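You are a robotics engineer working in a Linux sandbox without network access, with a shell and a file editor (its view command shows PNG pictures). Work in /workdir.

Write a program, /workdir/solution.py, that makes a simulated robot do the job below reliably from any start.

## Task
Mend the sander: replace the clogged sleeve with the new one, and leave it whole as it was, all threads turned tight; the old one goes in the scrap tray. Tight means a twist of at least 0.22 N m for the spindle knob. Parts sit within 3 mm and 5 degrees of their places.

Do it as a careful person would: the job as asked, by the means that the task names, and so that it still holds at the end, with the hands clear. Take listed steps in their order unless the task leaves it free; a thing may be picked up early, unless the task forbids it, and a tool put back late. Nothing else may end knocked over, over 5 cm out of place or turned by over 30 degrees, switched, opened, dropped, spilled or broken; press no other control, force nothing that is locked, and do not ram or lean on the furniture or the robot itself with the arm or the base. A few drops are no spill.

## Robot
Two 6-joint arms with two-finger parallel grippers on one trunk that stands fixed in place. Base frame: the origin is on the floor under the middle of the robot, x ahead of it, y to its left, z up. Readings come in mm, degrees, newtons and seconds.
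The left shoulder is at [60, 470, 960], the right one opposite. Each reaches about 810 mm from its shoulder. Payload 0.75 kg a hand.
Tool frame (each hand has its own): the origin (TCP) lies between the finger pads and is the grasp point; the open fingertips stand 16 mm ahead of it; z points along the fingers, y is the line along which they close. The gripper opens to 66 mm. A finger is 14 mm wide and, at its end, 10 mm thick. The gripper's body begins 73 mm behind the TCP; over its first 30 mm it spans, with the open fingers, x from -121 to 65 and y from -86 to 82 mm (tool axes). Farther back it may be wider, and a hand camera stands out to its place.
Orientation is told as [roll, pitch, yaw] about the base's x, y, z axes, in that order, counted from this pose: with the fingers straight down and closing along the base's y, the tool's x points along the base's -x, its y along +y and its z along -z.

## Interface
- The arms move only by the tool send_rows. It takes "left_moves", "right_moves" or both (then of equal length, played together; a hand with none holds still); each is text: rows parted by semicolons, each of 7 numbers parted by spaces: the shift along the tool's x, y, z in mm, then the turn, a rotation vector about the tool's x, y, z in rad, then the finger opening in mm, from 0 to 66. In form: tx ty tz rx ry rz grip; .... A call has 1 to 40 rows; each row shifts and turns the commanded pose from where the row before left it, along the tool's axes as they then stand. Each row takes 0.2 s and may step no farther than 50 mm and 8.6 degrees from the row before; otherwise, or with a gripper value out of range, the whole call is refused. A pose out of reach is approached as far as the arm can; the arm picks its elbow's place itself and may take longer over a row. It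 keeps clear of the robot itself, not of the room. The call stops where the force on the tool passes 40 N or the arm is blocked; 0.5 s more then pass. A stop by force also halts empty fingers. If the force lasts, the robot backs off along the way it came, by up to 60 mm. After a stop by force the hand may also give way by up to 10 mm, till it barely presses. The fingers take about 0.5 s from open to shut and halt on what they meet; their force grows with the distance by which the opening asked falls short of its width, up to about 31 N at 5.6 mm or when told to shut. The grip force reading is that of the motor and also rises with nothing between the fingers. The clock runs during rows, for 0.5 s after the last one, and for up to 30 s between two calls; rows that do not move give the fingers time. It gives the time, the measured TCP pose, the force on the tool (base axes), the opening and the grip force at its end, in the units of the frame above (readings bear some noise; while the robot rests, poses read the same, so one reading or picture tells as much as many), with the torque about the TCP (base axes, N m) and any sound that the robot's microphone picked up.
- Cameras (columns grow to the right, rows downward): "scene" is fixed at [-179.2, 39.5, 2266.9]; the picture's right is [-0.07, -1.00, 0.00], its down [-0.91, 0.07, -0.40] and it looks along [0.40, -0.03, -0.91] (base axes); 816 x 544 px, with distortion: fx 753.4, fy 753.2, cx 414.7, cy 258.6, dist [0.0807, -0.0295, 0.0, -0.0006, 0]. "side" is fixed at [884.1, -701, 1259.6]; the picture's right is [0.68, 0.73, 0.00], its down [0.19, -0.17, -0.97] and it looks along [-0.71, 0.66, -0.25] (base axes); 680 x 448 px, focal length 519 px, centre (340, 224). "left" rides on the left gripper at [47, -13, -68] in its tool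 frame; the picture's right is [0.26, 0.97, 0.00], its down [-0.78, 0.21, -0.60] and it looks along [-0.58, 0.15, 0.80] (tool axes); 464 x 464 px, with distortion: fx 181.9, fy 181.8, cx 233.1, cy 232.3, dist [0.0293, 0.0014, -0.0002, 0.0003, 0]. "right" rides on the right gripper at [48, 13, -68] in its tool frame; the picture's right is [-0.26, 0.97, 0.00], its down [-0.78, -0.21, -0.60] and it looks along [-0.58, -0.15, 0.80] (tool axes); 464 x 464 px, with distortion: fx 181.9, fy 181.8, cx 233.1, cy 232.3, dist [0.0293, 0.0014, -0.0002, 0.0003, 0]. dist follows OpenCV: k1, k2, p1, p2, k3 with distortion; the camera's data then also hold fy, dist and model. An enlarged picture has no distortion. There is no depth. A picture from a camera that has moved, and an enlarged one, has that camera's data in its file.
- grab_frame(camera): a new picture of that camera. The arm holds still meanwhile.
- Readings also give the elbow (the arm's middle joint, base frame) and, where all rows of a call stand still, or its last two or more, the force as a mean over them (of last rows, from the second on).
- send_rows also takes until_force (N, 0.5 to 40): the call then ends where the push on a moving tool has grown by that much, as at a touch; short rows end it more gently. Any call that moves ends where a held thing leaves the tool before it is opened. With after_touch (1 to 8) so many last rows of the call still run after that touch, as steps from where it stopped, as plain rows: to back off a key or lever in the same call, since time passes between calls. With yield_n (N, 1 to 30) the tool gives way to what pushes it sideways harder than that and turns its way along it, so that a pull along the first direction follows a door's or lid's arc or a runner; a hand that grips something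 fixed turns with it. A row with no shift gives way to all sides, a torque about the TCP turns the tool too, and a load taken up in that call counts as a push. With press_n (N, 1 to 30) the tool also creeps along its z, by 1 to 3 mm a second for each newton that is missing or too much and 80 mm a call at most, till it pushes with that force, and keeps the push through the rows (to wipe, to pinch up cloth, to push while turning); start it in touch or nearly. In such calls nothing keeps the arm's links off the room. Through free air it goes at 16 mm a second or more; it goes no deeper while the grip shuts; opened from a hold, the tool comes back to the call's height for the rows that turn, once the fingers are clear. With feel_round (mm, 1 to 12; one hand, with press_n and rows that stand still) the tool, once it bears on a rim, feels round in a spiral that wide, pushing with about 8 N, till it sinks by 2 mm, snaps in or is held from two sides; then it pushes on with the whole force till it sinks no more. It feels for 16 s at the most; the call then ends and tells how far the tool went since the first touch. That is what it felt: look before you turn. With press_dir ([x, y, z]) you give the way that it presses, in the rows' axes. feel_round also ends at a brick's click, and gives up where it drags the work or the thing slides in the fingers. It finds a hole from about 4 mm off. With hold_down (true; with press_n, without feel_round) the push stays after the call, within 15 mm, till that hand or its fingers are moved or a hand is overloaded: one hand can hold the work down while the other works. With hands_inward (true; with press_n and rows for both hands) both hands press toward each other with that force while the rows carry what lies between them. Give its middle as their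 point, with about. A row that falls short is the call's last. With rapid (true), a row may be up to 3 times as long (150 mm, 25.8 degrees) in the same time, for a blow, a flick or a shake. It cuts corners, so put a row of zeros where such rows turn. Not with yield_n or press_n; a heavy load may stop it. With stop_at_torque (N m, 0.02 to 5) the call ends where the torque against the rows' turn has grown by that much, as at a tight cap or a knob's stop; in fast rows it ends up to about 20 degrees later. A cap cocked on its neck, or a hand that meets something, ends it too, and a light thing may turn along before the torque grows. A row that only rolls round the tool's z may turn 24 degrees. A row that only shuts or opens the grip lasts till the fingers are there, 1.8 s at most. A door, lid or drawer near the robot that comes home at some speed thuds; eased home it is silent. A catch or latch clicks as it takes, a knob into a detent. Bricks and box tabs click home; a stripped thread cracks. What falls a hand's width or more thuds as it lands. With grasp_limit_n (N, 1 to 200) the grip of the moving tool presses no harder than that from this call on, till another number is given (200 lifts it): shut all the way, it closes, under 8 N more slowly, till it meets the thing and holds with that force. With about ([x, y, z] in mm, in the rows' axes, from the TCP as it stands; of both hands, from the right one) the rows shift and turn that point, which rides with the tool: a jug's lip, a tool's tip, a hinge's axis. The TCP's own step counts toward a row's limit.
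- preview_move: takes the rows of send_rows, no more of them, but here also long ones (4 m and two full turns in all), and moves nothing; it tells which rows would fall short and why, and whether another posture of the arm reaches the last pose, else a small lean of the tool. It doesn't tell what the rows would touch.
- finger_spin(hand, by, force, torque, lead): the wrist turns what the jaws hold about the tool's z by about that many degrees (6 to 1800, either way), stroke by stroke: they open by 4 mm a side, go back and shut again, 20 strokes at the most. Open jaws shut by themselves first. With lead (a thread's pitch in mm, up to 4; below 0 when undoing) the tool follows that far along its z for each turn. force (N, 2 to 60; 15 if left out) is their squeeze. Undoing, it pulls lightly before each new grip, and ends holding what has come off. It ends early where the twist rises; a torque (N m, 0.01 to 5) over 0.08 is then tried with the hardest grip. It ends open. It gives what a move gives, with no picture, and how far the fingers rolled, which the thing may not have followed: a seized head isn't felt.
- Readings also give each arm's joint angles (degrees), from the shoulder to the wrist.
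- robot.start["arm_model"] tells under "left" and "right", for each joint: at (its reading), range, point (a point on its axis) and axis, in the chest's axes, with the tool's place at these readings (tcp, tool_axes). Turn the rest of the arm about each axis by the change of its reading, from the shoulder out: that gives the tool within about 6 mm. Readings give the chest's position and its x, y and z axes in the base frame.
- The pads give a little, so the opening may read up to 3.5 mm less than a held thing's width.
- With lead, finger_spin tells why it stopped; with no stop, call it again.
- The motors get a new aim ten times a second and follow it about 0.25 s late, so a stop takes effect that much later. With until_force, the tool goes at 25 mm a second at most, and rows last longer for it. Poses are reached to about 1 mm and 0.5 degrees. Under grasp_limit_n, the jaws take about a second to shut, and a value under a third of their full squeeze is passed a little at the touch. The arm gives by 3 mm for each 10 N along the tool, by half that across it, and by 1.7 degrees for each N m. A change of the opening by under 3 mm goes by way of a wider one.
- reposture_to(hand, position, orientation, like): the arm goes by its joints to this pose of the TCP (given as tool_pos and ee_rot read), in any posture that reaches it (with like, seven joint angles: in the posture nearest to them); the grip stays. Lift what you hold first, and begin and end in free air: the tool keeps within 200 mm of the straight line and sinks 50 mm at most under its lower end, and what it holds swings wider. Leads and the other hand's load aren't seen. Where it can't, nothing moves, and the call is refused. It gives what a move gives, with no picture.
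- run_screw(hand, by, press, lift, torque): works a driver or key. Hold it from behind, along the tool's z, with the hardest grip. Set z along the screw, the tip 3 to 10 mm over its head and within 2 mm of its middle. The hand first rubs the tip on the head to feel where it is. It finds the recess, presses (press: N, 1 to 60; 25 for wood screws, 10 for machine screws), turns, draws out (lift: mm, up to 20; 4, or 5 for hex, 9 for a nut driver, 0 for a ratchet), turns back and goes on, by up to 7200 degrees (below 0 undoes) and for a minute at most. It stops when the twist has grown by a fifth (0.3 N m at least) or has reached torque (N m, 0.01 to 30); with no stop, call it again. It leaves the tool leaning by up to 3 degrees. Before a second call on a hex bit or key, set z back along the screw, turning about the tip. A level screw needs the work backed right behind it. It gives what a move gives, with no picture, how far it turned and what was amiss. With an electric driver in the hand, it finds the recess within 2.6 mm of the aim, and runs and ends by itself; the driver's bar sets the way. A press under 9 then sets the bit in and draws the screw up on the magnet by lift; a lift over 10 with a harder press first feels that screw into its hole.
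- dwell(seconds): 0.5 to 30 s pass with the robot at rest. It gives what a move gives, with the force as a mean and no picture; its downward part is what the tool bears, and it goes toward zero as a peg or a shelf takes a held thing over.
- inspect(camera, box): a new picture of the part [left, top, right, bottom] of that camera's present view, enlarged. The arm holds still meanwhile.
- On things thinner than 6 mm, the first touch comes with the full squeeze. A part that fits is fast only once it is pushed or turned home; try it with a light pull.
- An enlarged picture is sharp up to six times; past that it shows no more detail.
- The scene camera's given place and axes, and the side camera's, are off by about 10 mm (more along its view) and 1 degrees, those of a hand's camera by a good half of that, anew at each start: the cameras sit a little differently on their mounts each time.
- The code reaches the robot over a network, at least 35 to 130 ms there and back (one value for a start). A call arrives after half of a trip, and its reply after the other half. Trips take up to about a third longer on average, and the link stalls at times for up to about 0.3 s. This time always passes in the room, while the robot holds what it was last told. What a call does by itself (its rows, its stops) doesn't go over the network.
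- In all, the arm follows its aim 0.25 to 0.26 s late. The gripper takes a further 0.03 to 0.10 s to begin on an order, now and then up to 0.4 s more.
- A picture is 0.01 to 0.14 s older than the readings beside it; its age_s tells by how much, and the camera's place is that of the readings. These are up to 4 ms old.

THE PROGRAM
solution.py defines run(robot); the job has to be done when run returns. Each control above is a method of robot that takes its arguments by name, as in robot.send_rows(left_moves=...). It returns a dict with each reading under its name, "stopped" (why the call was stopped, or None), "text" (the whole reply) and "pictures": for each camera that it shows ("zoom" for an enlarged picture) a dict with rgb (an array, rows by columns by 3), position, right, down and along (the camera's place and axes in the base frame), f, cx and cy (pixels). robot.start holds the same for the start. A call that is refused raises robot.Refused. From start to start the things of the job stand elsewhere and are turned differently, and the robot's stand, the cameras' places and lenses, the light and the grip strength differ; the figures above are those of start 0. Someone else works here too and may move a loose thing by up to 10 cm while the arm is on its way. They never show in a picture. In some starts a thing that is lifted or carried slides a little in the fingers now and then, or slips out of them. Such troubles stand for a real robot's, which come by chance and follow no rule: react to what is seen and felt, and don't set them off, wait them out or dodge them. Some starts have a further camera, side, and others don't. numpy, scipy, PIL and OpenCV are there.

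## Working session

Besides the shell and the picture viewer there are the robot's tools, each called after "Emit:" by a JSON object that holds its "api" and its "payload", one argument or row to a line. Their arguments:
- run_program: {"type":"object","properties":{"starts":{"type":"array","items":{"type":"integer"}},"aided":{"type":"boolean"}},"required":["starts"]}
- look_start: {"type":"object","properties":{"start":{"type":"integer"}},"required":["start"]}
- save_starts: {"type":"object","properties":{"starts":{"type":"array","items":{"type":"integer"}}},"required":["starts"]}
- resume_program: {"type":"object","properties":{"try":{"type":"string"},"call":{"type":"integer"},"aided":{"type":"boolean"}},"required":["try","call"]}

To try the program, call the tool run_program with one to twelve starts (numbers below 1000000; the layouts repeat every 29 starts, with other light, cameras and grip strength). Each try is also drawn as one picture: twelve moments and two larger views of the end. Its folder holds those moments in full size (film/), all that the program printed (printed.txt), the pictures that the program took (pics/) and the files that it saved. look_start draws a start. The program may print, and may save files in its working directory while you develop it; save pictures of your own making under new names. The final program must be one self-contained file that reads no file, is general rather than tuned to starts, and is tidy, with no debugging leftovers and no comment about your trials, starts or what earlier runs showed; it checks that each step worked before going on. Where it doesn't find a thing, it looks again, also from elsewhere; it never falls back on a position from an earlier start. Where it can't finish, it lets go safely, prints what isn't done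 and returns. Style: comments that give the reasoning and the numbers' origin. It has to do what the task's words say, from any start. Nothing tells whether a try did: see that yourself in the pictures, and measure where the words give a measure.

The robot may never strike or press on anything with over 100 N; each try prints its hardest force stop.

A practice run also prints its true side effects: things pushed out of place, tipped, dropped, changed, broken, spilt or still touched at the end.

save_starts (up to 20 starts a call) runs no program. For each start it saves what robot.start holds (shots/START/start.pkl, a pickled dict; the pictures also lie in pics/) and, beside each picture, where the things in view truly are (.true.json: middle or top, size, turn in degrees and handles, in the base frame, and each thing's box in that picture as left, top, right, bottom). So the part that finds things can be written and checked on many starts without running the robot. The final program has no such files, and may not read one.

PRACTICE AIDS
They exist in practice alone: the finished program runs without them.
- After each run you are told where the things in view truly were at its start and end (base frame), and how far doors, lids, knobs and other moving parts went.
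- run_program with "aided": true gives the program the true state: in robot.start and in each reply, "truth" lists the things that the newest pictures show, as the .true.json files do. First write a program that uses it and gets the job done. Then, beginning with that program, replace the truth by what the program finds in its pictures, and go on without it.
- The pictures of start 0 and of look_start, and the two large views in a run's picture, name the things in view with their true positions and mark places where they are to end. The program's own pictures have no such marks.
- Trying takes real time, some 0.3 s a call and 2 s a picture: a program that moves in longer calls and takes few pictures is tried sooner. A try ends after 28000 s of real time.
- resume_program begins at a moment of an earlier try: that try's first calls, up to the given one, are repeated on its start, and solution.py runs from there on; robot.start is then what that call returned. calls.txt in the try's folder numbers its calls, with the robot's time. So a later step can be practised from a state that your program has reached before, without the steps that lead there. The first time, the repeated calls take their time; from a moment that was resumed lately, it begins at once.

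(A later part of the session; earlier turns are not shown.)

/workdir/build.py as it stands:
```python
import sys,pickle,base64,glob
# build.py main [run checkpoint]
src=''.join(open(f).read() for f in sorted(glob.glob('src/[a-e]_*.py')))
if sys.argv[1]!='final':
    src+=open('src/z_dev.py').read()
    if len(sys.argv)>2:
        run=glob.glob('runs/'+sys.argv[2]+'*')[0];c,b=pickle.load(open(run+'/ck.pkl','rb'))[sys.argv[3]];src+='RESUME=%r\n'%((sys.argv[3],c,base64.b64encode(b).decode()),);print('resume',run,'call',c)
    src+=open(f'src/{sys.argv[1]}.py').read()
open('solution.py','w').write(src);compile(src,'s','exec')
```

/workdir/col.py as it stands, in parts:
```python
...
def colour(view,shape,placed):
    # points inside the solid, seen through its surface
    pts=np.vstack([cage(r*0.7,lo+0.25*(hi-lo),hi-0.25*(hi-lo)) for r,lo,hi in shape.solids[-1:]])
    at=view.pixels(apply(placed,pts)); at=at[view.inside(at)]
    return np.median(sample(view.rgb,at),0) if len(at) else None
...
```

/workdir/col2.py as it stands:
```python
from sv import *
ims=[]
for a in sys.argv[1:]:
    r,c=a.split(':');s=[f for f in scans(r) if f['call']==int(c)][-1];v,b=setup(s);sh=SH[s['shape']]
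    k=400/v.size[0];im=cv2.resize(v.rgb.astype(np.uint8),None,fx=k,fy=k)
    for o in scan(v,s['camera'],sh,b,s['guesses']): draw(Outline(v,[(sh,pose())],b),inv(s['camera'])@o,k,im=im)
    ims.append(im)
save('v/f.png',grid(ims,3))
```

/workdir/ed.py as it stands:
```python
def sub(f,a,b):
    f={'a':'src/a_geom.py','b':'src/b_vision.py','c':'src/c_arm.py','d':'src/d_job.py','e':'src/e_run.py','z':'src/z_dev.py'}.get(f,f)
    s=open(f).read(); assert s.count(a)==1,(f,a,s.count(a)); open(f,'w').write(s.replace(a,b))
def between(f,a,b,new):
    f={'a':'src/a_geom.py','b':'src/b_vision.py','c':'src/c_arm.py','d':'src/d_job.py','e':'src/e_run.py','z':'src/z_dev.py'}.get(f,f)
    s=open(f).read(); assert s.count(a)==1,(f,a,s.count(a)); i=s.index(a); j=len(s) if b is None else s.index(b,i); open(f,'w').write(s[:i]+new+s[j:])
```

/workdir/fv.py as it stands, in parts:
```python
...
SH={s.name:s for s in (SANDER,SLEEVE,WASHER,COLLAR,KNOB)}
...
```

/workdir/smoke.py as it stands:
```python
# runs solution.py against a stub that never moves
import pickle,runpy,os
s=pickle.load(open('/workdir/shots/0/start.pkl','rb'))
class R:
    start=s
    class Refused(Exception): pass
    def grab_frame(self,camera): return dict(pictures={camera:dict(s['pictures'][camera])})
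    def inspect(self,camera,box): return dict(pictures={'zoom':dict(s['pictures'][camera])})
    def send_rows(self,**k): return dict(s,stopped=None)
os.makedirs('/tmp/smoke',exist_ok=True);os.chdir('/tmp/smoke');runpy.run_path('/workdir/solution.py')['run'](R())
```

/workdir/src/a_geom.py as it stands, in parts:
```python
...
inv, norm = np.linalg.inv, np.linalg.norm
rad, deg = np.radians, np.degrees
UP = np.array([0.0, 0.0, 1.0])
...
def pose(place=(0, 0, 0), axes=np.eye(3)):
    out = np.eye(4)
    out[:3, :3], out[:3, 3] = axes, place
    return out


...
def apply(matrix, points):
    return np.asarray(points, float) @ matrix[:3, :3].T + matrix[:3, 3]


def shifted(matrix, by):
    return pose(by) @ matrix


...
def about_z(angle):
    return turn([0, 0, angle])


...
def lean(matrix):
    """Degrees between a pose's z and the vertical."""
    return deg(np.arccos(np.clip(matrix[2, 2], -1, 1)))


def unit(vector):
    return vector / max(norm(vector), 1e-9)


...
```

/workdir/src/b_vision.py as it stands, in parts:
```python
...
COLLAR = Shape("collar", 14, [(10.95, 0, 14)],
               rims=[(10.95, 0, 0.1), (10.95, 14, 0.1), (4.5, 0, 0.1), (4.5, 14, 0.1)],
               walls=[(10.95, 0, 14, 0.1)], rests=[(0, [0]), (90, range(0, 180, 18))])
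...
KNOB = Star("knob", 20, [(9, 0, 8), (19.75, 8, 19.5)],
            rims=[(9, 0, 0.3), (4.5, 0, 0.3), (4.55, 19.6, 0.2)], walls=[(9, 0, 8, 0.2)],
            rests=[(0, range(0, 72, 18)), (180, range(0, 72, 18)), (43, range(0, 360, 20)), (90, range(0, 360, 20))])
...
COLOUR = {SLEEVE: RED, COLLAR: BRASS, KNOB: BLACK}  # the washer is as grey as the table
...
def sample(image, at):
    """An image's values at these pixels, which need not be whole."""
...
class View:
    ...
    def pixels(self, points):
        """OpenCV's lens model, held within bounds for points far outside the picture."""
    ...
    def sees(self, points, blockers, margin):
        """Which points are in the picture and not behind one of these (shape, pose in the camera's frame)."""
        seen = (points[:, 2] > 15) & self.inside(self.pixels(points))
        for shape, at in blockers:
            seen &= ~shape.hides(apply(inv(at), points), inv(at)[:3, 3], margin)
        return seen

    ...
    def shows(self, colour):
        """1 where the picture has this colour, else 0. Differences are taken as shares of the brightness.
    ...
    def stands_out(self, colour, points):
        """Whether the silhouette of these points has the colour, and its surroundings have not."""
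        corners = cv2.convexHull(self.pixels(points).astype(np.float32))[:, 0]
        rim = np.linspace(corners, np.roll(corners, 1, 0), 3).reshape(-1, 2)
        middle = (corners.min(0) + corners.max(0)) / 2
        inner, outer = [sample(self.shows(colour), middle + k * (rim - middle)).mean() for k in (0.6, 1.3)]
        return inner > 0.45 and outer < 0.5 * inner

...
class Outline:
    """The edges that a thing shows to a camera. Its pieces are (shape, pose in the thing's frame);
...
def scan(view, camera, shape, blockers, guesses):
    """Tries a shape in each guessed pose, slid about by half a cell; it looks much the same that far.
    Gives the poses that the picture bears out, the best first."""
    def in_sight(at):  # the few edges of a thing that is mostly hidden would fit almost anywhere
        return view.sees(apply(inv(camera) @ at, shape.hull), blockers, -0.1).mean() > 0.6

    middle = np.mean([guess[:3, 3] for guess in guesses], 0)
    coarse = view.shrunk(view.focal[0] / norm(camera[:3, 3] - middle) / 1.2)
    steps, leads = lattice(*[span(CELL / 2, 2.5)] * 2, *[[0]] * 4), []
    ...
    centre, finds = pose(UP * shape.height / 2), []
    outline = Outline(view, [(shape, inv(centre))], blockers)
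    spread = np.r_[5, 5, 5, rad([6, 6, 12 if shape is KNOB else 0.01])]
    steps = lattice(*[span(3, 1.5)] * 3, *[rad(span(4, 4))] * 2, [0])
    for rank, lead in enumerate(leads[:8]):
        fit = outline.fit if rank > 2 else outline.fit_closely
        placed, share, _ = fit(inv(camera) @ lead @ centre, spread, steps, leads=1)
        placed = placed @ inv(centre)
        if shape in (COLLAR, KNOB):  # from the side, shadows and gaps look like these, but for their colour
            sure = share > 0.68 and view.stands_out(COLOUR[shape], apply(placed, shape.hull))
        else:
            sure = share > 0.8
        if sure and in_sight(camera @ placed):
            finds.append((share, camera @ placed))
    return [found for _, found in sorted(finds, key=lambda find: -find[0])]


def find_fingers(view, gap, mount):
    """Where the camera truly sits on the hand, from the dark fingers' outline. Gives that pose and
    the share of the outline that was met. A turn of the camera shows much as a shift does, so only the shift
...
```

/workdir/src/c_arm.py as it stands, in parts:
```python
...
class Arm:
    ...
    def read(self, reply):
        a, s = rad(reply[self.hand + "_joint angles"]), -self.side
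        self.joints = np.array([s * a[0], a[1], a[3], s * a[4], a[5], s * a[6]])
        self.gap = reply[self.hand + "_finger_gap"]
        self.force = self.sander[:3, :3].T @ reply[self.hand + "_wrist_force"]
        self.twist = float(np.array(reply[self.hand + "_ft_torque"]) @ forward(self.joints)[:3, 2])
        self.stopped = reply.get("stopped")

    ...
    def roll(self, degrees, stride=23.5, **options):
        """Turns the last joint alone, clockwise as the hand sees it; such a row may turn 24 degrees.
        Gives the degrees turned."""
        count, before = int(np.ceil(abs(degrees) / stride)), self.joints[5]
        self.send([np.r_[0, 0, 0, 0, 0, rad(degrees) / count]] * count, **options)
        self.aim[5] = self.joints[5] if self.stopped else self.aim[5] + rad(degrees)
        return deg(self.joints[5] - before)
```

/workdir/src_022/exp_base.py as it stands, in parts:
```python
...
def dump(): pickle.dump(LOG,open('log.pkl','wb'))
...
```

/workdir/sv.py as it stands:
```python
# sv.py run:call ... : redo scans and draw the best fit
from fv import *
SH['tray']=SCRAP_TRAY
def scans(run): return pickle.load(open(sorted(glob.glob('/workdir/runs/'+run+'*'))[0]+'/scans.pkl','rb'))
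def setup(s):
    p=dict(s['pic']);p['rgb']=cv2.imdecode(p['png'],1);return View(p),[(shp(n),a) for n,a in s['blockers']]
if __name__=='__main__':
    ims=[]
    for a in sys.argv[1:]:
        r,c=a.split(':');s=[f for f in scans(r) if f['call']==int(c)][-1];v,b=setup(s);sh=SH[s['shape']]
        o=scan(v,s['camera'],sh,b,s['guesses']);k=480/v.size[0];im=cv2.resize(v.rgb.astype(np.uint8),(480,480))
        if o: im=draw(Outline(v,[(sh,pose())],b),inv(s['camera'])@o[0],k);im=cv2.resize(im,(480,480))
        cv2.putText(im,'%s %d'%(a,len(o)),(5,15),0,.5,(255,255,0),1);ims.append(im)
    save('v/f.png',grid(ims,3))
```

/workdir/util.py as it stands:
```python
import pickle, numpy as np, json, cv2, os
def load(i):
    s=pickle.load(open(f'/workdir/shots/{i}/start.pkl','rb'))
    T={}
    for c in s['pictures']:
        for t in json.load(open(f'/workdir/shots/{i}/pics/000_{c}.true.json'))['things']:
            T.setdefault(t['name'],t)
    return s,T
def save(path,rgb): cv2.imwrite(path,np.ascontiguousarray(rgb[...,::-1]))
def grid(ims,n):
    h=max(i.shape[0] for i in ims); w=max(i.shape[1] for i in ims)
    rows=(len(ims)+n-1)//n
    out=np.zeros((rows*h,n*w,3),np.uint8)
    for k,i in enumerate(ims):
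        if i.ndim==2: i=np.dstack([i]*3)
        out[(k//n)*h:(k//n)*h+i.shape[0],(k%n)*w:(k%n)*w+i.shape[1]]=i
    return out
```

```bash
cd /workdir && python - <<'E'
import re
for run in ('030_start116','030_start115','030_start119','028_start55','029_start111','028_start104'):
    L=open(f'runs/{run}/trace.txt').read().split('\n');buf=[]
    for l in L:
        if ' scan ' in l: buf.append(l)
        if ' search n=' in l:
            if len(buf)>20: print(run,l[:120]);[print('   ',b[:100]) for b in buf[:3]]
            buf=[]
E
```

```text
030_start116 270.5 #190    search n=55 knob [11.8,74.7,-6.3] y35 l0.3 TRUE[7,74,0] y36 t0
    186.8 #137    scan 20 [0,0,107] 0.57/62 [18,-9,124] l8 0
    186.8 #139    scan 528 [15,68,-7] 0.90/95 [6,74,8] l1 0
    186.8 #140    scan 396 [9,-35,13] 0.43/37 [-17,19,18] l84 0
030_start116 744.3 #663    search n=87 collar [-4.3,2.0,88.0] y71 l0.3 TRUE[0,0,86] y46 t0
    646.9 #578    scan 13 [0,0,96] 0.93/42 [0,0,93] l0 0
    646.9 #580    scan 99 [0,5,10] 0.49/33 [-2,35,9] l90 0
    646.9 #581    scan 132 [0,-100,-29] 0.14/10 [15,-76,11] l90 0
030_start116 916.8 #799      search n=56 knob [9.1,73.1,-2.7] y34 l0.6 TRUE[6,72,0] y35 t0
    823.7 #745      scan 20 [0,0,107] 0.55/63 [15,-0,123] l4 0
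    823.7 #747      scan 528 [15,66,-7] 0.92/98 [6,72,8] l1 0
    823.7 #748      scan 396 [124,172,-65] 0.61/42 [142,173,-58] l89 0
030_start115 276.2 #206    search n=49 knob [17.1,67.6,19.7] y69 l179.5 TRUE[18,67,0] y69 t180
    208.2 #159    scan 20 [0,0,107] 0.36/47 [19,-4,115] l7 0
    208.2 #161    scan 528 [-34,-94,-26] 0.52/71 [-60,-101,18] l52 0
    208.2 #162    scan 396 [-44,-199,-65] 0.61/61 [-88,-212,-62] l55 0
030_start115 453.1 #319    search n=58 knob [-33.5,14.1,12.0] y40 l42.8 TRUE[72,506,-226] y45 t0
    358.6 #263    scan 20 [0,0,107] 0.36/37 [-0,21,112] l3 0
    358.6 #265    scan 396 [-7,-20,13] 0.42/27 [29,4,22] l92 0
    358.6 #266    scan 528 [-16,-65,-7] 0.57/63 [-68,-70,15] l45 0
030_start115 620.5 #400    search n=54 knob [-32.2,16.2,10.0] y34 l44.4 TRUE[72,506,-226] y45 t0
    528.1 #347    scan 20 [0,0,107] 0.42/54 [12,20,109] l10 0
    528.1 #349    scan 440 [135,-115,-57] 0.21/23 [194,-100,-56] l92 0
    528.1 #350    scan 396 [-45,414,-65] 0.47/64 [-29,456,-57] l89 0
030_start119 689.4 #681      search n=50 knob [-4.2,60.7,19.6] y35 l179.8 TRUE[-3,60,0] y35 t180
    621.7 #633      scan 20 [0,0,107] 0.62/80 [21,10,109] l7 0
    621.7 #635      scan 396 [0,-169,-65] 0.63/67 [-23,-222,-56] l61 0
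    621.7 #636      scan 528 [-2,70,-7] 0.53/55 [15,43,20] l83 0
028_start55 649.1 #609    search n=47 collar [-76.5,-2.0,-1.0] y71 l1.2 TRUE[-76,-1,0] y5 t0
    590.0 #564    scan 9 [0,0,100] 0.19/15 [-13,15,97] l3 0
    590.0 #566    scan 132 [-83,1,-10] 0.72/57 [-77,-2,10] l1 0
    590.0 #567    scan 143 [-77,-101,-32] 0.95/21 [-79,-122,-69] l99 0
029_start111 219.2 #189    search n=47 collar [-68.7,42.8,-1.6] y0 l0.1 TRUE[-70,45,0] y49 t180
    181.6 #144    scan 9 [0,0,100] 0.28/22 [-1,16,119] l1 0
    181.6 #146    scan 99 [-3,4,10] 0.54/14 [-32,-5,12] l96 0
    181.6 #147    scan 132 [-108,4,-29] 0.16/12 [-85,-48,11] l91 0
029_start111 843.5 #745      search n=56 knob [128.1,47.2,-70.7] y8 l42.7 TRUE[22,43,8] y61 t90
    690.9 #691      scan 20 [0,0,107] 0.29/31 [9,12,111] l2 0
    690.9 #693      scan 528 [32,97,-26] 0.56/49 [33,91,-58] l94 0
    690.9 #694      scan 396 [24,22,13] 0.52/69 [23,44,16] l93 0
029_start111 1187.3 #847      search n=68 knob [32.4,45.7,18.1] y24 l89.5 TRUE[22,43,8] y61 t90
    966.3 #780      scan 20 [0,0,107] 0.43/56 [-5,10,108] l8 0
    966.3 #782      scan 396 [228,282,-65] 0.71/96 [214,292,-55] l97 0
    966.3 #783      scan 396 [273,270,-65] 0.69/80 [277,239,-59] l86 0
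028_start104 534.4 #561    search n=47 collar [-47.7,-49.1,0.2] y0 l0.6 TRUE[-48,-49,0] y42 t0
    505.6 #516    scan 9 [0,0,100] 0.28/22 [1,16,103] l3 0
    505.6 #518    scan 132 [-39,-79,-10] 0.94/31 [-49,-48,7] l0 0
    505.6 #519    scan 99 [0,4,10] 0.97/31 [-49,-48,7] l1 0
```

```bash
cd /workdir && cat fv.py dev.py | head -50; cat col5.py | head -40
```

```text
# fv.py run:call ... : draw fits
from dev import *
SH={s.name:s for s in (SANDER,SLEEVE,WASHER,COLLAR,KNOB)}
def shp(n): return SH.get(n) or (Fingers(n) if not isinstance(n,str) else globals()[n.upper()])
def fits(run):
    r=sorted(glob.glob('/workdir/runs/'+run+'*'))[0]
    return pickle.load(open(r+'/fits.pkl','rb'))
def outl(f):
    p=dict(f['pic']);p['rgb']=cv2.imdecode(p['png'],1)
    pcs=[(KNOB_BULK if n=='knob' and k else shp(n),a) for k,(n,a) in enumerate(f['pieces'])]
    return Outline(View(p),pcs,[(shp(n),a) for n,a in f['blockers']])
if __name__=='__main__':
    ims=[]
    for a in sys.argv[1:]:
        r,c=a.split(':');f=[f for f in fits(r) if f['call']==int(c)][-1];o=outl(f);k=480/o.view.size[0]
        im=draw(o,f['out'][0],k);cv2.putText(im,'%s %.2f/%d'%(a,f['out'][1],f['out'][2]),(5,15),0,.5,(255,255,0),1);ims.append(im)
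    save('v/f.png',grid(ims,3))
import sys,glob,time
from util import *
for f in ('a_geom','b_vision'): exec(open(f'/workdir/src/{f}.py').read())
np.set_printoptions(suppress=True,linewidth=170,precision=2)
def draw(o,placed,k=1,col=(0,255,0),im=None):
    v=o.view
    if im is None: im=cv2.resize(v.rgb.astype(np.uint8),None,fx=k,fy=k,interpolation=cv2.INTER_CUBIC)
    e=o.visible(placed)
    for a in v.pixels(apply(placed,e[:,:3])): cv2.circle(im,tuple(np.round(((a+.5)*k-.5)*8).astype(int).tolist()),8,col,-1,cv2.LINE_AA,3)
    return im
def fkq(q,h='left'):
    q=rad(q);s=-1 if h=='left' else 1
    R=about_z(s*q[0])@about_y(q[1]);p=np.array([60,-s*470,960.])+R@[59.55,0,300]
    R=R@about_y(q[3]);p=p+R@[0,0,300];R=R@about_z(s*q[4])@about_y(q[5])@about_z(s*q[6])
    return pose(p+R@[0,0,199.7],R)
def log(r): return pickle.load(open(f'/workdir/runs/{r}/log.pkl','rb'))
from sv import *
ims=[];k=0
for d in sorted(glob.glob('runs/02[5-7]*')):
    try: F=pickle.load(open(d+'/fits.pkl','rb'))
    except Exception as e: continue
    for f in F:
        nm=f['pieces'][0][0]
        if nm=='knob' and f['out'][1]>0.85:
            P=f['out'][0]@f['pieces'][0][1]
            S=[a for n,a in f['blockers'] if n=='sander'][0]
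            if (inv(S)@P)[2,3]<5:
                o=outl(f);ok=o.view.stands_out(BLACK,apply(P,KNOB.hull));k+=1
                if not ok:
                    im=o.view.rgb.copy();im[...,1]+=60*o.view.shows(BLACK);ims.append(cv2.resize(np.clip(im,0,255).astype(np.uint8),(200,200)))
print(k,len(ims));save('v/f.png',grid(ims[:18],6))
```

```bash
cd /workdir && cat > feat.py <<'E'
# features of all candidate fits in recorded scans
from sv import *
import multiprocessing as mp
def true_mid(s):
    T=s['truth'];t=T.get({'collar':'spacer collar','knob':'spindle knob','washer':'drum washer'}[s['shape']]);S=T['spindle sander']
    W=pose([*S['centre'][:2],966],about_z(rad(S['yaw']+90)));return apply(inv(W),t['centre']),t['tilt']
def work(d):
    out=[]
    try: S=pickle.load(open(d+'/scans.pkl','rb'))
    except Exception: return out
    for s in S:
        if s['shape'] not in('collar','knob'): continue
        v,b=setup(s);sh=SH[s['shape']];got=[]
        f0,f1=Outline.fit,Outline.fit_closely
        def g(self,*a,**k):
            o=f0(self,*a,**k);got.append(o);return o
        Outline.fit=g
        try: scan(v,s['camera'],sh,b,s['guesses'])
        finally: Outline.fit=f0
        tm,tt=true_mid(s)
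        for p,share,n in got:
            if share<0.66: continue
            mid=(s['camera']@p)[:3,3];pl=p@pose(-UP*sh.height/2)
            pts=apply(pl,sh.hull);c=cv2.convexHull(v.pixels(pts).astype(np.float32))[:,0];rim=np.linspace(c,np.roll(c,1,0),3).reshape(-1,2);m=(c.min(0)+c.max(0))/2
            io=[sample(v.shows(COLOUR[sh]),m+k*(rim-m)).mean() for k in(.6,1.3)]
            rgb=[np.median(sample(v.rgb,m+k*(rim-m)),0) for k in(.6,1.3)]
            e=s['camera'][:3,3];ray=unit(tm-e);off=mid-tm;ok=norm(off-ray*(off@ray))<6 and abs(off@ray)<25
            out.append(dict(run=d[5:],call=s['call'],shape=s['shape'],share=share,n=n,lean=lean(s['camera']@p),mid=mid,ok=ok,tt=tt,io=io,rgb=rgb,sight=v.sees(pts,b,-.1).mean(),far=norm(mid-e),placed=pl))
    return out
if __name__=='__main__':
    cv2.setNumThreads(1)
    with mp.Pool(2) as P: R=sum(P.map(work,sorted(glob.glob('runs/02[89]*')+glob.glob('runs/030*')),1),[])
    pickle.dump(R,open('feat.pkl','wb'));print(len(R))
E
OMP_NUM_THREADS=1 OPENBLAS_NUM_THREADS=1 timeout 570 python feat.py
```

```text
(no output)
```

```bash
cd /workdir && ls -la feat.pkl 2>&1; python - <<'E'
import pickle,glob,collections
c=collections.Counter()
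for d in sorted(glob.glob('/workdir/runs/02[89]*')+glob.glob('/workdir/runs/030*')):
    try: S=pickle.load(open(d+'/scans.pkl','rb'))
    except Exception: continue
    for s in S: c[s['shape']]+=1
print(c)
E
OMP_NUM_THREADS=1 OPENBLAS_NUM_THREADS=1 python feat.py
```

```text
ls: cannot access 'feat.pkl': No such file or directory
Counter({'sleeve': 551, 'collar': 503, 'knob': 490, 'washer': 14})
Still running in the background as job /tmp/bash_jobs.1000/5b5cfc764632 (pid 9519).
```

```bash
cd /workdir && cat > feat2.py <<'E'
import pickle,numpy as np,collections
R=[r for r in pickle.load(open('feat.pkl','rb')) if r['sight']>0.6 and r['share']>0.68]
def col(r): return r['io'][0]>0.45 and r['io'][1]<0.5*r['io'][0]
def flat(r): return r['lean']<12 or r['lean']>168
for sh in('collar','knob'):
    G=collections.defaultdict(list)
    for r in R:
        if r['shape']==sh: G[r['run'],r['call']].append(r)
    print(sh,len(G))
    for k,g in G.items():
        t=[r for r in g if r['ok']]
        if t and not any(col(r) for r in t):
            r=max(t,key=lambda r:r['share']);print('  missed',*k,'%.2f/%d l%.0f tt%d far%.0f'%(r['share'],r['n'],r['lean'],r['tt'],r['far']),np.round(r['io'],2),*r['rgb'])
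    for k,g in G.items():
        f=[r for r in g if not r['ok'] and col(r)]
        if f:
            r=max(f,key=lambda r:r['share']);print('  false ',*k,'%.2f/%d l%.0f far%.0f'%(r['share'],r['n'],r['lean'],r['far']),np.round(r['io'],2),r['mid'].round())
    F=[r for r in R if r['shape']==sh and not r['ok']]
    for name,sel in(('flat',[r for r in F if flat(r)]),('lying',[r for r in F if not flat(r)])):
        print('  top false',name,len(sel),['%.2f/%d'%(r['share'],r['n']) for r in sorted(sel,key=lambda r:-r['share'])[:14]])
    T=[max([r for r in g if r['ok']],key=lambda r:r['share']) for g in G.values() if any(r['ok'] for r in g)]
    print('  true',sorted('%.2f/%d%s'%(r['share'],r['n'],'' if flat(r) else 'L') for r in T))
E
python feat2.py
```

```text
collar 86
  missed 028_start55 566 0.72/57 l1 tt0 far215 [0. 0.] [254.91797 254.8086  254.3125 ] [198.6582  196.05127 197.26514]
  false  029_start107 582 0.75/59 l2 far264 [0.95 0.  ] [-223. -260.  -60.]
  false  029_start110 512 0.69/55 l2 far957 [1. 0.] [-20. -16. 113.]
  false  029_start110 552 0.69/55 l2 far956 [1. 0.] [-20. -16. 113.]
  false  029_start110 592 0.69/55 l2 far954 [1. 0.] [-19. -17. 115.]
  false  029_start110 630 0.69/55 l2 far956 [1. 0.] [-20. -16. 113.]
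  false  029_start110 667 0.69/55 l2 far954 [1. 0.] [-19. -17. 115.]
  false  029_start110 702 0.70/57 l2 far958 [1. 0.] [-20. -15. 113.]
  false  029_start110 738 0.70/57 l2 far958 [1. 0.] [-20. -15. 112.]
  false  029_start110 785 0.75/60 l2 far958 [1. 0.] [-20. -15. 112.]
  top false flat 19 ['0.75/60', '0.75/59', '0.72/58', '0.70/57', '0.70/57', '0.69/55', '0.69/55', '0.69/55', '0.69/55', '0.69/55', '0.69/55', '0.69/55', '0.69/55', '0.69/55']
  top false lying 78 ['0.89/72', '0.88/60', '0.84/54', '0.84/54', '0.84/53', '0.81/66', '0.81/52', '0.81/52', '0.80/65', '0.80/72', '0.79/70', '0.78/54', '0.78/54', '0.78/69']
  true ['0.70/47L', '0.72/57', '0.87/65L', '0.87/69', '0.89/67L', '0.89/67L', '0.89/70', '0.89/72L', '0.90/56', '0.90/73L', '0.91/60', '0.91/73', '0.91/73', '0.91/74L', '0.93/74L', '0.93/74L', '0.94/74', '0.94/75', '0.94/76L', '0.95/70L', '0.95/75', '0.95/75', '0.95/76L', '0.95/77', '0.96/65', '0.96/71', '0.96/71L', '0.96/71L', '0.96/71L', '0.96/72L', '0.96/77', '0.96/77L', '0.97/63', '0.97/77', '0.97/77', '0.97/77', '0.97/78', '0.97/78', '0.98/59', '0.99/78', '0.99/78', '0.99/80', '0.99/80', '0.99/80', '0.99/80', '0.99/80', '0.99/80', '0.99/80', '0.99/80', '0.99/80', '0.99/80', '1.00/80']
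knob 71
  missed 030_start116 126 0.92/97 l1 tt0 far215 [1.   0.54] [35.65576  33.015625 34.041992] [110.98633   88.384766  90.322266]
  missed 030_start116 130 0.92/97 l2 tt0 far215 [1.   0.54] [35.88086 33.4375  34.09668] [113.03027   93.59375   94.890625]
  missed 030_start116 139 0.90/95 l1 tt0 far225 [1.  0.5] [36.64453  33.9375   34.575195] [111.166016  90.59375   91.61914 ]
  missed 030_start116 143 0.90/95 l2 tt0 far226 [1.  0.5] [36.171875 33.691406 34.285156] [109.33594  90.8125   92.3125 ]
  missed 030_start116 747 0.92/98 l1 tt0 far216 [1.   0.54] [34.12207  31.541992 32.36035 ] [107.65283  90.03516  91.33984]
  missed 030_start116 750 0.89/95 l1 tt0 far216 [1.   0.55] [39.611816 35.980957 37.07617 ] [119.82422  101.609375 102.66797 ]
  false  029_start111 745 0.86/61 l44 far492 [0.46 0.05] [131.  44. -60.]
  false  029_start111 756 0.88/77 l44 far501 [0.47 0.06] [134.  40. -61.]
  false  029_start111 766 0.88/73 l46 far502 [0.47 0.07] [130.  42. -62.]
  false  029_start111 777 0.87/69 l47 far507 [0.46 0.06] [130.  44. -63.]
  false  030_start114 607 0.77/86 l2 far169 [0.81 0.29] [ 17.  -1. 125.]
  false  030_start115 319 0.71/81 l43 far382 [0.98 0.37] [-27.  14.  19.]
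  false  030_start115 328 0.69/77 l36 far389 [0.85 0.35] [-20.  20.  17.]
  false  030_start115 336 0.75/90 l41 far394 [0.77 0.3 ] [-25.  20.  14.]
  false  030_start115 344 0.76/81 l42 far402 [0.74 0.29] [-22.  19.  13.]
  false  030_start115 400 0.71/78 l44 far382 [0.82 0.3 ] [-25.  16.  17.]
  false  030_start115 409 0.73/83 l36 far388 [0.85 0.42] [-21.  20.  15.]
  false  030_start115 417 0.75/92 l41 far392 [0.78 0.29] [-24.  21.  14.]
  false  030_start116 133 0.84/93 l101 far284 [0.53 0.06] [ 56.  89. -57.]
  top false flat 4 ['0.77/86', '0.71/74', '0.71/80', '0.70/71']
  top false lying 99 ['0.88/75', '0.88/73', '0.88/77', '0.87/69', '0.87/68', '0.87/67', '0.86/70', '0.86/88', '0.86/62', '0.86/61', '0.85/60', '0.84/64', '0.84/93', '0.83/114']
  true ['0.86/90', '0.86/96', '0.87/93', '0.88/94', '0.88/98', '0.89/95', '0.89/95', '0.89/96', '0.90/100', '0.90/100', '0.90/94', '0.90/94', '0.90/94', '0.90/95', '0.90/95', '0.90/99', '0.91/100', '0.91/94', '0.92/101', '0.92/112L', '0.92/112L', '0.92/113L', '0.92/97', '0.92/97', '0.92/98', '0.93/111L', '0.93/114L', '0.95/103', '0.95/134', '0.96/106', '0.96/138', '0.99/143', '0.99/144', '1.00/149']
```

```bash
cd /workdir && python - <<'E'
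from ed import *
sub('b','''    def in_sight(at):  # the few edges of a thing that is mostly hidden would fit almost anywhere
        return view.sees(apply(inv(camera) @ at, shape.hull), blockers, -0.1).mean() > 0.6
''','''    def in_sight(at):
        """The few edges of a thing that is mostly hidden would fit almost anywhere. It is raised by 2 mm
        for this, or what it stands on would seem to hide its foot."""
        return view.sees(apply(inv(camera) @ shifted(at, 2 * UP), shape.hull), blockers, -0.1).mean() > 0.6
''')
sub('b','''        if shape in (COLLAR, KNOB):  # from the side, shadows and gaps look like these, but for their colour
            sure = share > 0.68 and view.stands_out(COLOUR[shape], apply(placed, shape.hull))
        else:
            sure = share > 0.8
''','''        sure = share > 0.8
        if shape in (COLLAR, KNOB):
            # Shadows and gaps look like these two on their sides, but for their colour. And since nothing
            # else is of brass, that colour makes up for edges lost in a glint.
            coloured = view.stands_out(COLOUR[shape], apply(placed, shape.hull))
            on_end = abs((camera @ placed)[2, 2]) > np.cos(rad(12))
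            sure = sure and (coloured or on_end) or shape is COLLAR and coloured and share > 0.68
''')
sub('b','return inner > 0.45 and outer < 0.5 * inner','return inner > 0.55 and outer < 0.5 * inner')
E
cat > feat3.py <<'E'
import pickle,numpy as np,collections
R=[r for r in pickle.load(open('feat.pkl','rb')) if r['sight']>0.6]
print(sorted(round(float(r['io'][0]),2) for r in R if r['ok'] and r['share']>.8)[:20])
def sure(r):
    c=r['io'][0]>0.55 and r['io'][1]<0.5*r['io'][0];f=r['lean']<12 or r['lean']>168
    return r['share']>.8 and (c or f) or r['shape']=='collar' and c and r['share']>.68
G=collections.defaultdict(list)
for r in R: G[r['shape'],r['run'],r['call']].append(r)
for k,g in G.items():
    s=[r for r in g if sure(r)]
    if any(r['ok'] and r['share']>.68 for r in g) and not s: print('missed',k)
    if s and not max(s,key=lambda r:r['share'])['ok']: print('false',k)
E
python feat3.py; python col2.py 030_start116:578 030_start116:139 030_start115:161 030_start119:636 029_start111:146 028_start55:566
```

```text
[0.56, 0.61, 0.61, 0.61, 0.62, 0.62, 0.62, 0.64, 0.65, 0.66, 0.68, 0.69, 0.69, 0.69, 0.69, 0.69, 0.69, 0.69, 0.69, 0.69]
missed ('collar', '028_start106', 218)
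missed ('collar', '028_start55', 566)
false ('collar', '029_start107', 582)
```

View /workdir/v/f.png

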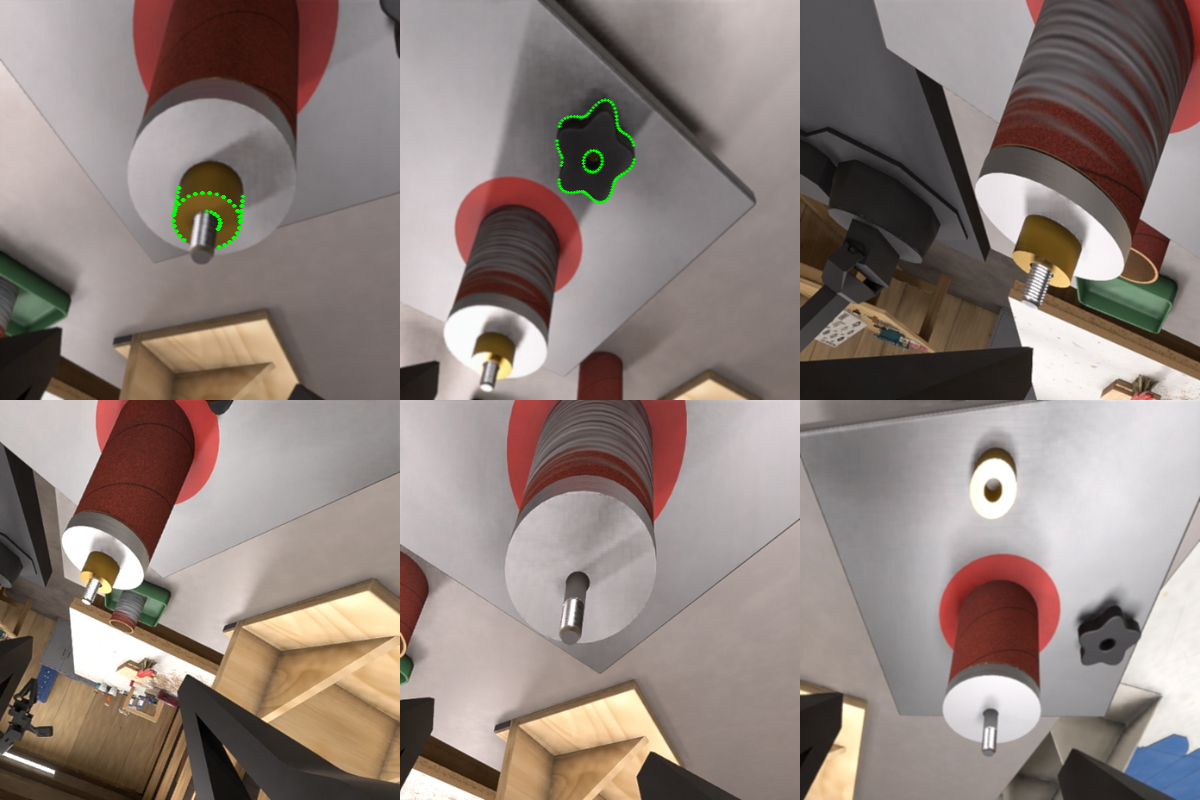

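```bash
cd /workdir && python build.py final && python smoke.py | cut -c1-80; awk 'length>120' solution.py | wc -l; grep -c "development hooks\|truth\|open(" solution.py
```

```text
Stopped: the right arm does not get where it is sent. Not done: finding sander, 
0
0
```

Emit:
{"api": "run_program", "payload": {
  "starts": [1012,1013,1014,1015,1016,1017,1018,1019,1020,1021,1022,1023]
}}

```text
start 1012: the program ran to its end; ended at 736 s after 688 calls; force stops 0; side effects: none; picture: runs/033_start1012/film.png
truly, at the start (base frame, mm): spindle sander middle [371.0, 112.0, 984.0], turned -72.0 degrees; new sleeve middle [307.0, -115.0, 926.0], turned 77.0 degrees; drum washer middle [371.0, 112.0, 1047.0], turned -72.0 degrees; spacer collar middle [371.0, 112.0, 1059.0], turned -72.0 degrees; spindle knob middle [371.0, 112.0, 1076.0], turned -72.0 degrees; clogged sleeve middle [371.0, 112.0, 1004.0], turned -72.0 degrees; tray top [362.0, -252.0, 892.0], turned -77.0 degrees; scrap tray middle [362.0, -252.0, 903.0], turned -77.0 degrees; hand brush middle [540.0, -700.0, 939.0], turned -85.0 degrees
truly, at the end (base frame, mm): spindle sander middle [370.0, 111.0, 984.0], turned -72.0 degrees; new sleeve middle [370.0, 111.0, 1004.0], turned 64.0 degrees; drum washer middle [371.0, 111.0, 1047.0], turned -72.0 degrees; spacer collar middle [371.0, 112.0, 1059.0], turned -69.0 degrees; spindle knob middle [370.0, 111.0, 1076.0], turned 31.0 degrees; clogged sleeve middle [362.0, -251.0, 930.0], turned -72.0 degrees; tray top [362.0, -252.0, 892.0], turned -77.0 degrees; scrap tray middle [362.0, -252.0, 903.0], turned -77.0 degrees; hand brush middle [540.0, -700.0, 939.0], turned -85.0 degrees
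Trying again: the collar does not go down
The sander is mended; its knob took a twist of 0.44 N m.

start 1013: the program ran to its end; ended at 719 s after 691 calls; force stops 0; side effects: none; picture: runs/033_start1013/film.png
truly, at the start (base frame, mm): spindle sander middle [405.0, 165.0, 984.0], turned -102.0 degrees; new sleeve middle [385.0, -19.0, 926.0], turned -14.0 degrees; drum washer middle [405.0, 165.0, 1047.0], turned -102.0 degrees; spacer collar middle [405.0, 165.0, 1059.0], turned -102.0 degrees; spindle knob middle [405.0, 165.0, 1076.0], turned -102.0 degrees; clogged sleeve middle [405.0, 165.0, 1004.0], turned -102.0 degrees; tray top [498.0, -183.0, 892.0], turned -103.0 degrees; hand brush middle [590.0, -650.0, 939.0], turned -85.0 degrees; scrap tray middle [498.0, -183.0, 903.0], turned -103.0 degrees
truly, at the end (base frame, mm): spindle sander middle [405.0, 165.0, 984.0], turned -102.0 degrees; new sleeve middle [404.0, 165.0, 1004.0], turned 4.0 degrees; drum washer middle [404.0, 165.0, 1047.0], turned -105.0 degrees; spacer collar middle [404.0, 165.0, 1059.0], turned -108.0 degrees; spindle knob middle [405.0, 165.0, 1076.0], turned -9.0 degrees; clogged sleeve middle [486.0, -187.0, 930.0], turned -145.0 degrees; tray top [498.0, -183.0, 892.0], turned -103.0 degrees; hand brush middle [590.0, -650.0, 939.0], turned -85.0 degrees; scrap tray middle [498.0, -183.0, 903.0], turned -103.0 degrees
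The sander is mended; its knob took a twist of 0.46 N m.

start 1014: the program ran to its end; ended at 669 s after 672 calls; force stops 0; side effects: none; picture: runs/033_start1014/film.png
truly, at the start (base frame, mm): spindle sander middle [377.0, 110.0, 984.0], turned -98.0 degrees; new sleeve middle [414.0, -64.0, 926.0], turned 151.0 degrees; drum washer middle [377.0, 110.0, 1047.0], turned -98.0 degrees; spacer collar middle [377.0, 110.0, 1059.0], turned -98.0 degrees; spindle knob middle [377.0, 110.0, 1076.0], turned -98.0 degrees; clogged sleeve middle [377.0, 110.0, 1004.0], turned -98.0 degrees; tray top [434.0, -268.0, 892.0], turned -82.0 degrees; scrap tray middle [434.0, -268.0, 903.0], turned -82.0 degrees; hand brush middle [590.0, -700.0, 939.0], turned -85.0 degrees
truly, at the end (base frame, mm): spindle sander middle [377.0, 111.0, 984.0], turned -99.0 degrees; new sleeve middle [377.0, 111.0, 1004.0], turned 163.0 degrees; drum washer middle [377.0, 111.0, 1047.0], turned -96.0 degrees; spacer collar middle [377.0, 111.0, 1059.0], turned -96.0 degrees; spindle knob middle [377.0, 111.0, 1076.0], turned -2.0 degrees; clogged sleeve middle [423.0, -270.0, 930.0], turned -143.0 degrees; tray top [434.0, -268.0, 892.0], turned -82.0 degrees; scrap tray middle [434.0, -268.0, 903.0], turned -82.0 degrees; hand brush middle [590.0, -700.0, 939.0], turned -85.0 degrees
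The sander is mended; its knob took a twist of 0.45 N m.

start 1015: the program ran to its end; ended at 764 s after 694 calls; force stops 0; side effects: none; picture: runs/033_start1015/film.png
truly, at the start (base frame, mm): spindle sander middle [357.0, 145.0, 984.0], turned -98.0 degrees; new sleeve middle [510.0, -16.0, 926.0], turned -87.0 degrees; drum washer middle [357.0, 145.0, 1047.0], turned -98.0 degrees; spacer collar middle [357.0, 145.0, 1059.0], turned -98.0 degrees; spindle knob middle [357.0, 145.0, 1076.0], turned -98.0 degrees; clogged sleeve middle [357.0, 145.0, 1004.0], turned -98.0 degrees; tray top [445.0, -232.0, 892.0], turned -83.0 degrees; scrap tray middle [445.0, -232.0, 903.0], turned -83.0 degrees; hand brush middle [590.0, -650.0, 939.0], turned -85.0 degrees
truly, at the end (base frame, mm): spindle sander middle [357.0, 145.0, 984.0], turned -98.0 degrees; new sleeve middle [357.0, 145.0, 1004.0], turned -55.0 degrees; drum washer middle [357.0, 145.0, 1047.0], turned -97.0 degrees; spacer collar middle [357.0, 145.0, 1059.0], turned -97.0 degrees; spindle knob middle [357.0, 145.0, 1076.0], turned 32.0 degrees; clogged sleeve middle [444.0, -235.0, 930.0], turned -143.0 degrees; tray top [445.0, -232.0, 892.0], turned -83.0 degrees; scrap tray middle [445.0, -232.0, 903.0], turned -83.0 degrees; hand brush middle [590.0, -650.0, 939.0], turned -85.0 degrees
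The sander is mended; its knob took a twist of 0.49 N m.

start 1016: the program ran to its end; ended at 745 s after 743 calls; force stops 0; side effects: none; picture: runs/033_start1016/film.png
truly, at the start (base frame, mm): spindle sander middle [424.0, 110.0, 984.0], turned -81.0 degrees; new sleeve middle [359.0, -71.0, 926.0], turned 6.0 degrees; drum washer middle [424.0, 110.0, 1047.0], turned -81.0 degrees; spacer collar middle [424.0, 110.0, 1059.0], turned -81.0 degrees; spindle knob middle [424.0, 110.0, 1076.0], turned -81.0 degrees; clogged sleeve middle [424.0, 110.0, 1004.0], turned -81.0 degrees; tray top [357.0, -218.0, 892.0], turned -89.0 degrees; scrap tray middle [357.0, -218.0, 903.0], turned -89.0 degrees; hand brush middle [590.0, -650.0, 939.0], turned -85.0 degrees
truly, at the end (base frame, mm): spindle sander middle [424.0, 110.0, 984.0], turned -81.0 degrees; new sleeve middle [423.0, 110.0, 1004.0], turned 31.0 degrees; drum washer middle [423.0, 110.0, 1047.0], turned -87.0 degrees; spacer collar middle [423.0, 110.0, 1059.0], turned -80.0 degrees; spindle knob middle [424.0, 110.0, 1076.0], turned 39.0 degrees; clogged sleeve middle [361.0, -220.0, 930.0], turned -89.0 degrees; tray top [357.0, -218.0, 892.0], turned -89.0 degrees; scrap tray middle [357.0, -218.0, 903.0], turned -89.0 degrees; hand brush middle [590.0, -650.0, 939.0], turned -85.0 degrees
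The sander is mended; its knob took a twist of 0.46 N m.

start 1017: the program ran to its end; ended at 758 s after 711 calls; force stops 0; side effects: none; picture: runs/033_start1017/film.png
truly, at the start (base frame, mm): spindle sander middle [419.0, 104.0, 984.0], turned -90.0 degrees; new sleeve middle [447.0, -105.0, 926.0], turned 51.0 degrees; drum washer middle [419.0, 104.0, 1047.0], turned -90.0 degrees; spacer collar middle [419.0, 104.0, 1059.0], turned -90.0 degrees; spindle knob middle [419.0, 104.0, 1076.0], turned -90.0 degrees; clogged sleeve middle [419.0, 104.0, 1004.0], turned -90.0 degrees; tray top [332.0, -250.0, 892.0], turned -116.0 degrees; scrap tray middle [332.0, -250.0, 903.0], turned -116.0 degrees; hand brush middle [540.0, -700.0, 939.0], turned -85.0 degrees
truly, at the end (base frame, mm): spindle sander middle [418.0, 104.0, 984.0], turned -90.0 degrees; new sleeve middle [418.0, 104.0, 1004.0], turned 76.0 degrees; drum washer middle [417.0, 104.0, 1047.0], turned -89.0 degrees; spacer collar middle [417.0, 104.0, 1059.0], turned -97.0 degrees; spindle knob middle [418.0, 104.0, 1076.0], turned 34.0 degrees; clogged sleeve middle [328.0, -252.0, 930.0], turned -96.0 degrees; tray top [332.0, -250.0, 892.0], turned -116.0 degrees; scrap tray middle [332.0, -250.0, 903.0], turned -116.0 degrees; hand brush middle [540.0, -700.0, 939.0], turned -85.0 degrees
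The sander is mended; its knob took a twist of 0.53 N m.

start 1018: the program ran to its end; ended at 732 s after 735 calls; force stops 0; side effects: none; picture: runs/033_start1018/film.png
truly, at the start (base frame, mm): spindle sander middle [413.0, 120.0, 984.0], turned -107.0 degrees; new sleeve middle [427.0, -61.0, 926.0], turned 176.0 degrees; drum washer middle [413.0, 120.0, 1047.0], turned -107.0 degrees; spacer collar middle [413.0, 120.0, 1059.0], turned -107.0 degrees; spindle knob middle [413.0, 120.0, 1076.0], turned -107.0 degrees; clogged sleeve middle [413.0, 120.0, 1004.0], turned -107.0 degrees; tray top [460.0, -232.0, 892.0], turned -81.0 degrees; scrap tray middle [460.0, -232.0, 903.0], turned -81.0 degrees
truly, at the end (base frame, mm): spindle sander middle [413.0, 120.0, 984.0], turned -107.0 degrees; new sleeve middle [413.0, 120.0, 1004.0], turned -152.0 degrees; drum washer middle [412.0, 120.0, 1047.0], turned -111.0 degrees; spacer collar middle [412.0, 120.0, 1059.0], turned -113.0 degrees; spindle knob middle [413.0, 120.0, 1076.0], turned -16.0 degrees; clogged sleeve middle [458.0, -234.0, 930.0], turned -137.0 degrees; tray top [460.0, -232.0, 892.0], turned -81.0 degrees; scrap tray middle [460.0, -232.0, 903.0], turned -81.0 degrees
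The sander is mended; its knob took a twist of 0.47 N m.

start 1019: the program ran to its end; ended at 707 s after 702 calls; force stops 0; side effects: none; picture: runs/033_start1019/film.png
truly, at the start (base frame, mm): spindle sander middle [417.0, 162.0, 984.0], turned -82.0 degrees; new sleeve middle [421.0, -16.0, 926.0], turned 89.0 degrees; drum washer middle [417.0, 162.0, 1047.0], turned -82.0 degrees; spacer collar middle [417.0, 162.0, 1059.0], turned -82.0 degrees; spindle knob middle [417.0, 162.0, 1076.0], turned -82.0 degrees; clogged sleeve middle [417.0, 162.0, 1004.0], turned -82.0 degrees; tray top [418.0, -185.0, 892.0], turned -107.0 degrees; scrap tray middle [418.0, -185.0, 903.0], turned -107.0 degrees; hand brush middle [590.0, -650.0, 939.0], turned -85.0 degrees
truly, at the end (base frame, mm): spindle sander middle [417.0, 162.0, 984.0], turned -82.0 degrees; new sleeve middle [417.0, 162.0, 1004.0], turned 106.0 degrees; drum washer middle [417.0, 163.0, 1047.0], turned -80.0 degrees; spacer collar middle [417.0, 162.0, 1059.0], turned -49.0 degrees; spindle knob middle [417.0, 162.0, 1076.0], turned 41.0 degrees; clogged sleeve middle [418.0, -182.0, 930.0], turned -87.0 degrees; tray top [418.0, -185.0, 892.0], turned -107.0 degrees; scrap tray middle [418.0, -185.0, 903.0], turned -107.0 degrees; hand brush middle [590.0, -650.0, 939.0], turned -85.0 degrees
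Trying again: the left arm was stopped (stopped in row 2 (left hand): the held thing left the tool; the commanded pose is now the measured one)
The sander is mended; its knob took a twist of 0.46 N m.

start 1020: the program ran to its end; ended at 711 s after 697 calls; force stops 0; side effects: none; picture: runs/033_start1020/film.png
truly, at the start (base frame, mm): spindle sander middle [377.0, 173.0, 984.0], turned -92.0 degrees; new sleeve middle [381.0, -34.0, 926.0], turned -75.0 degrees; drum washer middle [377.0, 173.0, 1047.0], turned -92.0 degrees; spacer collar middle [377.0, 173.0, 1059.0], turned -92.0 degrees; spindle knob middle [377.0, 173.0, 1076.0], turned -92.0 degrees; clogged sleeve middle [377.0, 173.0, 1004.0], turned -92.0 degrees; tray top [400.0, -171.0, 892.0], turned -93.0 degrees; hand brush middle [590.0, -600.0, 939.0], turned -85.0 degrees; scrap tray middle [400.0, -171.0, 903.0], turned -93.0 degrees
truly, at the end (base frame, mm): spindle sander middle [377.0, 173.0, 984.0], turned -92.0 degrees; new sleeve middle [377.0, 173.0, 1004.0], turned -33.0 degrees; drum washer middle [377.0, 173.0, 1047.0], turned -88.0 degrees; spacer collar middle [377.0, 174.0, 1059.0], turned -109.0 degrees; spindle knob middle [377.0, 173.0, 1076.0], turned 39.0 degrees; clogged sleeve middle [400.0, -172.0, 930.0], turned -117.0 degrees; tray top [400.0, -171.0, 892.0], turned -93.0 degrees; hand brush middle [590.0, -600.0, 939.0], turned -85.0 degrees; scrap tray middle [400.0, -171.0, 903.0], turned -93.0 degrees
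Trying again: the left arm was stopped (stopped in row 2 (left hand): the held thing left the tool; the commanded pose is now the measured one)
The sander is mended; its knob took a twist of 0.42 N m.

start 1021: the program ran to its end; ended at 707 s after 680 calls; force stops 0; side effects: none; picture: runs/033_start1021/film.png
truly, at the start (base frame, mm): spindle sander middle [419.0, 121.0, 984.0], turned -89.0 degrees; new sleeve middle [317.0, -61.0, 926.0], turned 173.0 degrees; drum washer middle [419.0, 121.0, 1047.0], turned -89.0 degrees; spacer collar middle [419.0, 121.0, 1059.0], turned -89.0 degrees; spindle knob middle [419.0, 121.0, 1076.0], turned -89.0 degrees; clogged sleeve middle [419.0, 121.0, 1004.0], turned -89.0 degrees; tray top [340.0, -199.0, 892.0], turned -90.0 degrees; scrap tray middle [340.0, -199.0, 903.0], turned -90.0 degrees; hand brush middle [540.0, -700.0, 939.0], turned -85.0 degrees
truly, at the end (base frame, mm): spindle sander middle [420.0, 122.0, 984.0], turned -88.0 degrees; new sleeve middle [419.0, 122.0, 1004.0], turned -159.0 degrees; drum washer middle [419.0, 123.0, 1047.0], turned -89.0 degrees; spacer collar middle [419.0, 123.0, 1059.0], turned -114.0 degrees; spindle knob middle [420.0, 122.0, 1076.0], turned 39.0 degrees; clogged sleeve middle [338.0, -199.0, 930.0], turned -90.0 degrees; tray top [341.0, -199.0, 892.0], turned -90.0 degrees; scrap tray middle [341.0, -199.0, 903.0], turned -90.0 degrees; hand brush middle [540.0, -700.0, 939.0], turned -85.0 degrees
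The sander is mended; its knob took a twist of 0.43 N m.

start 1022: the program ran to its end; ended at 724 s after 745 calls; force stops 0; side effects: none; picture: runs/033_start1022/film.png
truly, at the start (base frame, mm): spindle sander middle [400.0, 110.0, 984.0], turned -94.0 degrees; new sleeve middle [417.0, -58.0, 926.0], turned -48.0 degrees; drum washer middle [400.0, 110.0, 1047.0], turned -94.0 degrees; spacer collar middle [400.0, 110.0, 1059.0], turned -94.0 degrees; spindle knob middle [400.0, 110.0, 1076.0], turned -94.0 degrees; clogged sleeve middle [400.0, 110.0, 1004.0], turned -94.0 degrees; tray top [370.0, -247.0, 892.0], turned -102.0 degrees; scrap tray middle [370.0, -247.0, 903.0], turned -102.0 degrees; hand brush middle [540.0, -700.0, 939.0], turned -85.0 degrees
truly, at the end (base frame, mm): spindle sander middle [400.0, 111.0, 984.0], turned -94.0 degrees; new sleeve middle [400.0, 111.0, 1004.0], turned -56.0 degrees; drum washer middle [400.0, 111.0, 1047.0], turned -96.0 degrees; spacer collar middle [401.0, 111.0, 1059.0], turned -100.0 degrees; spindle knob middle [400.0, 111.0, 1076.0], turned 1.0 degrees; clogged sleeve middle [369.0, -245.0, 930.0], turned -109.0 degrees; tray top [370.0, -247.0, 892.0], turned -102.0 degrees; scrap tray middle [370.0, -247.0, 903.0], turned -102.0 degrees; hand brush middle [540.0, -700.0, 939.0], turned -85.0 degrees
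The sander is mended; its knob took a twist of 0.47 N m.

start 1023: the program ran to its end; ended at 649 s after 643 calls; force stops 0; side effects: none; picture: runs/033_start1023/film.png
truly, at the start (base frame, mm): spindle sander middle [331.0, 78.0, 984.0], turned -97.0 degrees; new sleeve middle [328.0, -120.0, 926.0], turned 99.0 degrees; drum washer middle [331.0, 78.0, 1047.0], turned -97.0 degrees; spacer collar middle [331.0, 78.0, 1059.0], turned -97.0 degrees; spindle knob middle [331.0, 78.0, 1076.0], turned -97.0 degrees; clogged sleeve middle [331.0, 78.0, 1004.0], turned -97.0 degrees; tray top [274.0, -282.0, 892.0], turned -86.0 degrees; scrap tray middle [274.0, -282.0, 903.0], turned -86.0 degrees; hand brush middle [540.0, -700.0, 939.0], turned -85.0 degrees
truly, at the end (base frame, mm): spindle sander middle [331.0, 78.0, 984.0], turned -97.0 degrees; new sleeve middle [332.0, 78.0, 1004.0], turned 115.0 degrees; drum washer middle [332.0, 77.0, 1047.0], turned -95.0 degrees; spacer collar middle [332.0, 77.0, 1059.0], turned -89.0 degrees; spindle knob middle [331.0, 78.0, 1076.0], turned 26.0 degrees; clogged sleeve middle [272.0, -284.0, 930.0], turned -121.0 degrees; tray top [274.0, -282.0, 892.0], turned -86.0 degrees; scrap tray middle [274.0, -282.0, 903.0], turned -86.0 degrees; hand brush middle [540.0, -700.0, 939.0], turned -85.0 degrees
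The sander is mended; its knob took a twist of 0.50 N m.
```

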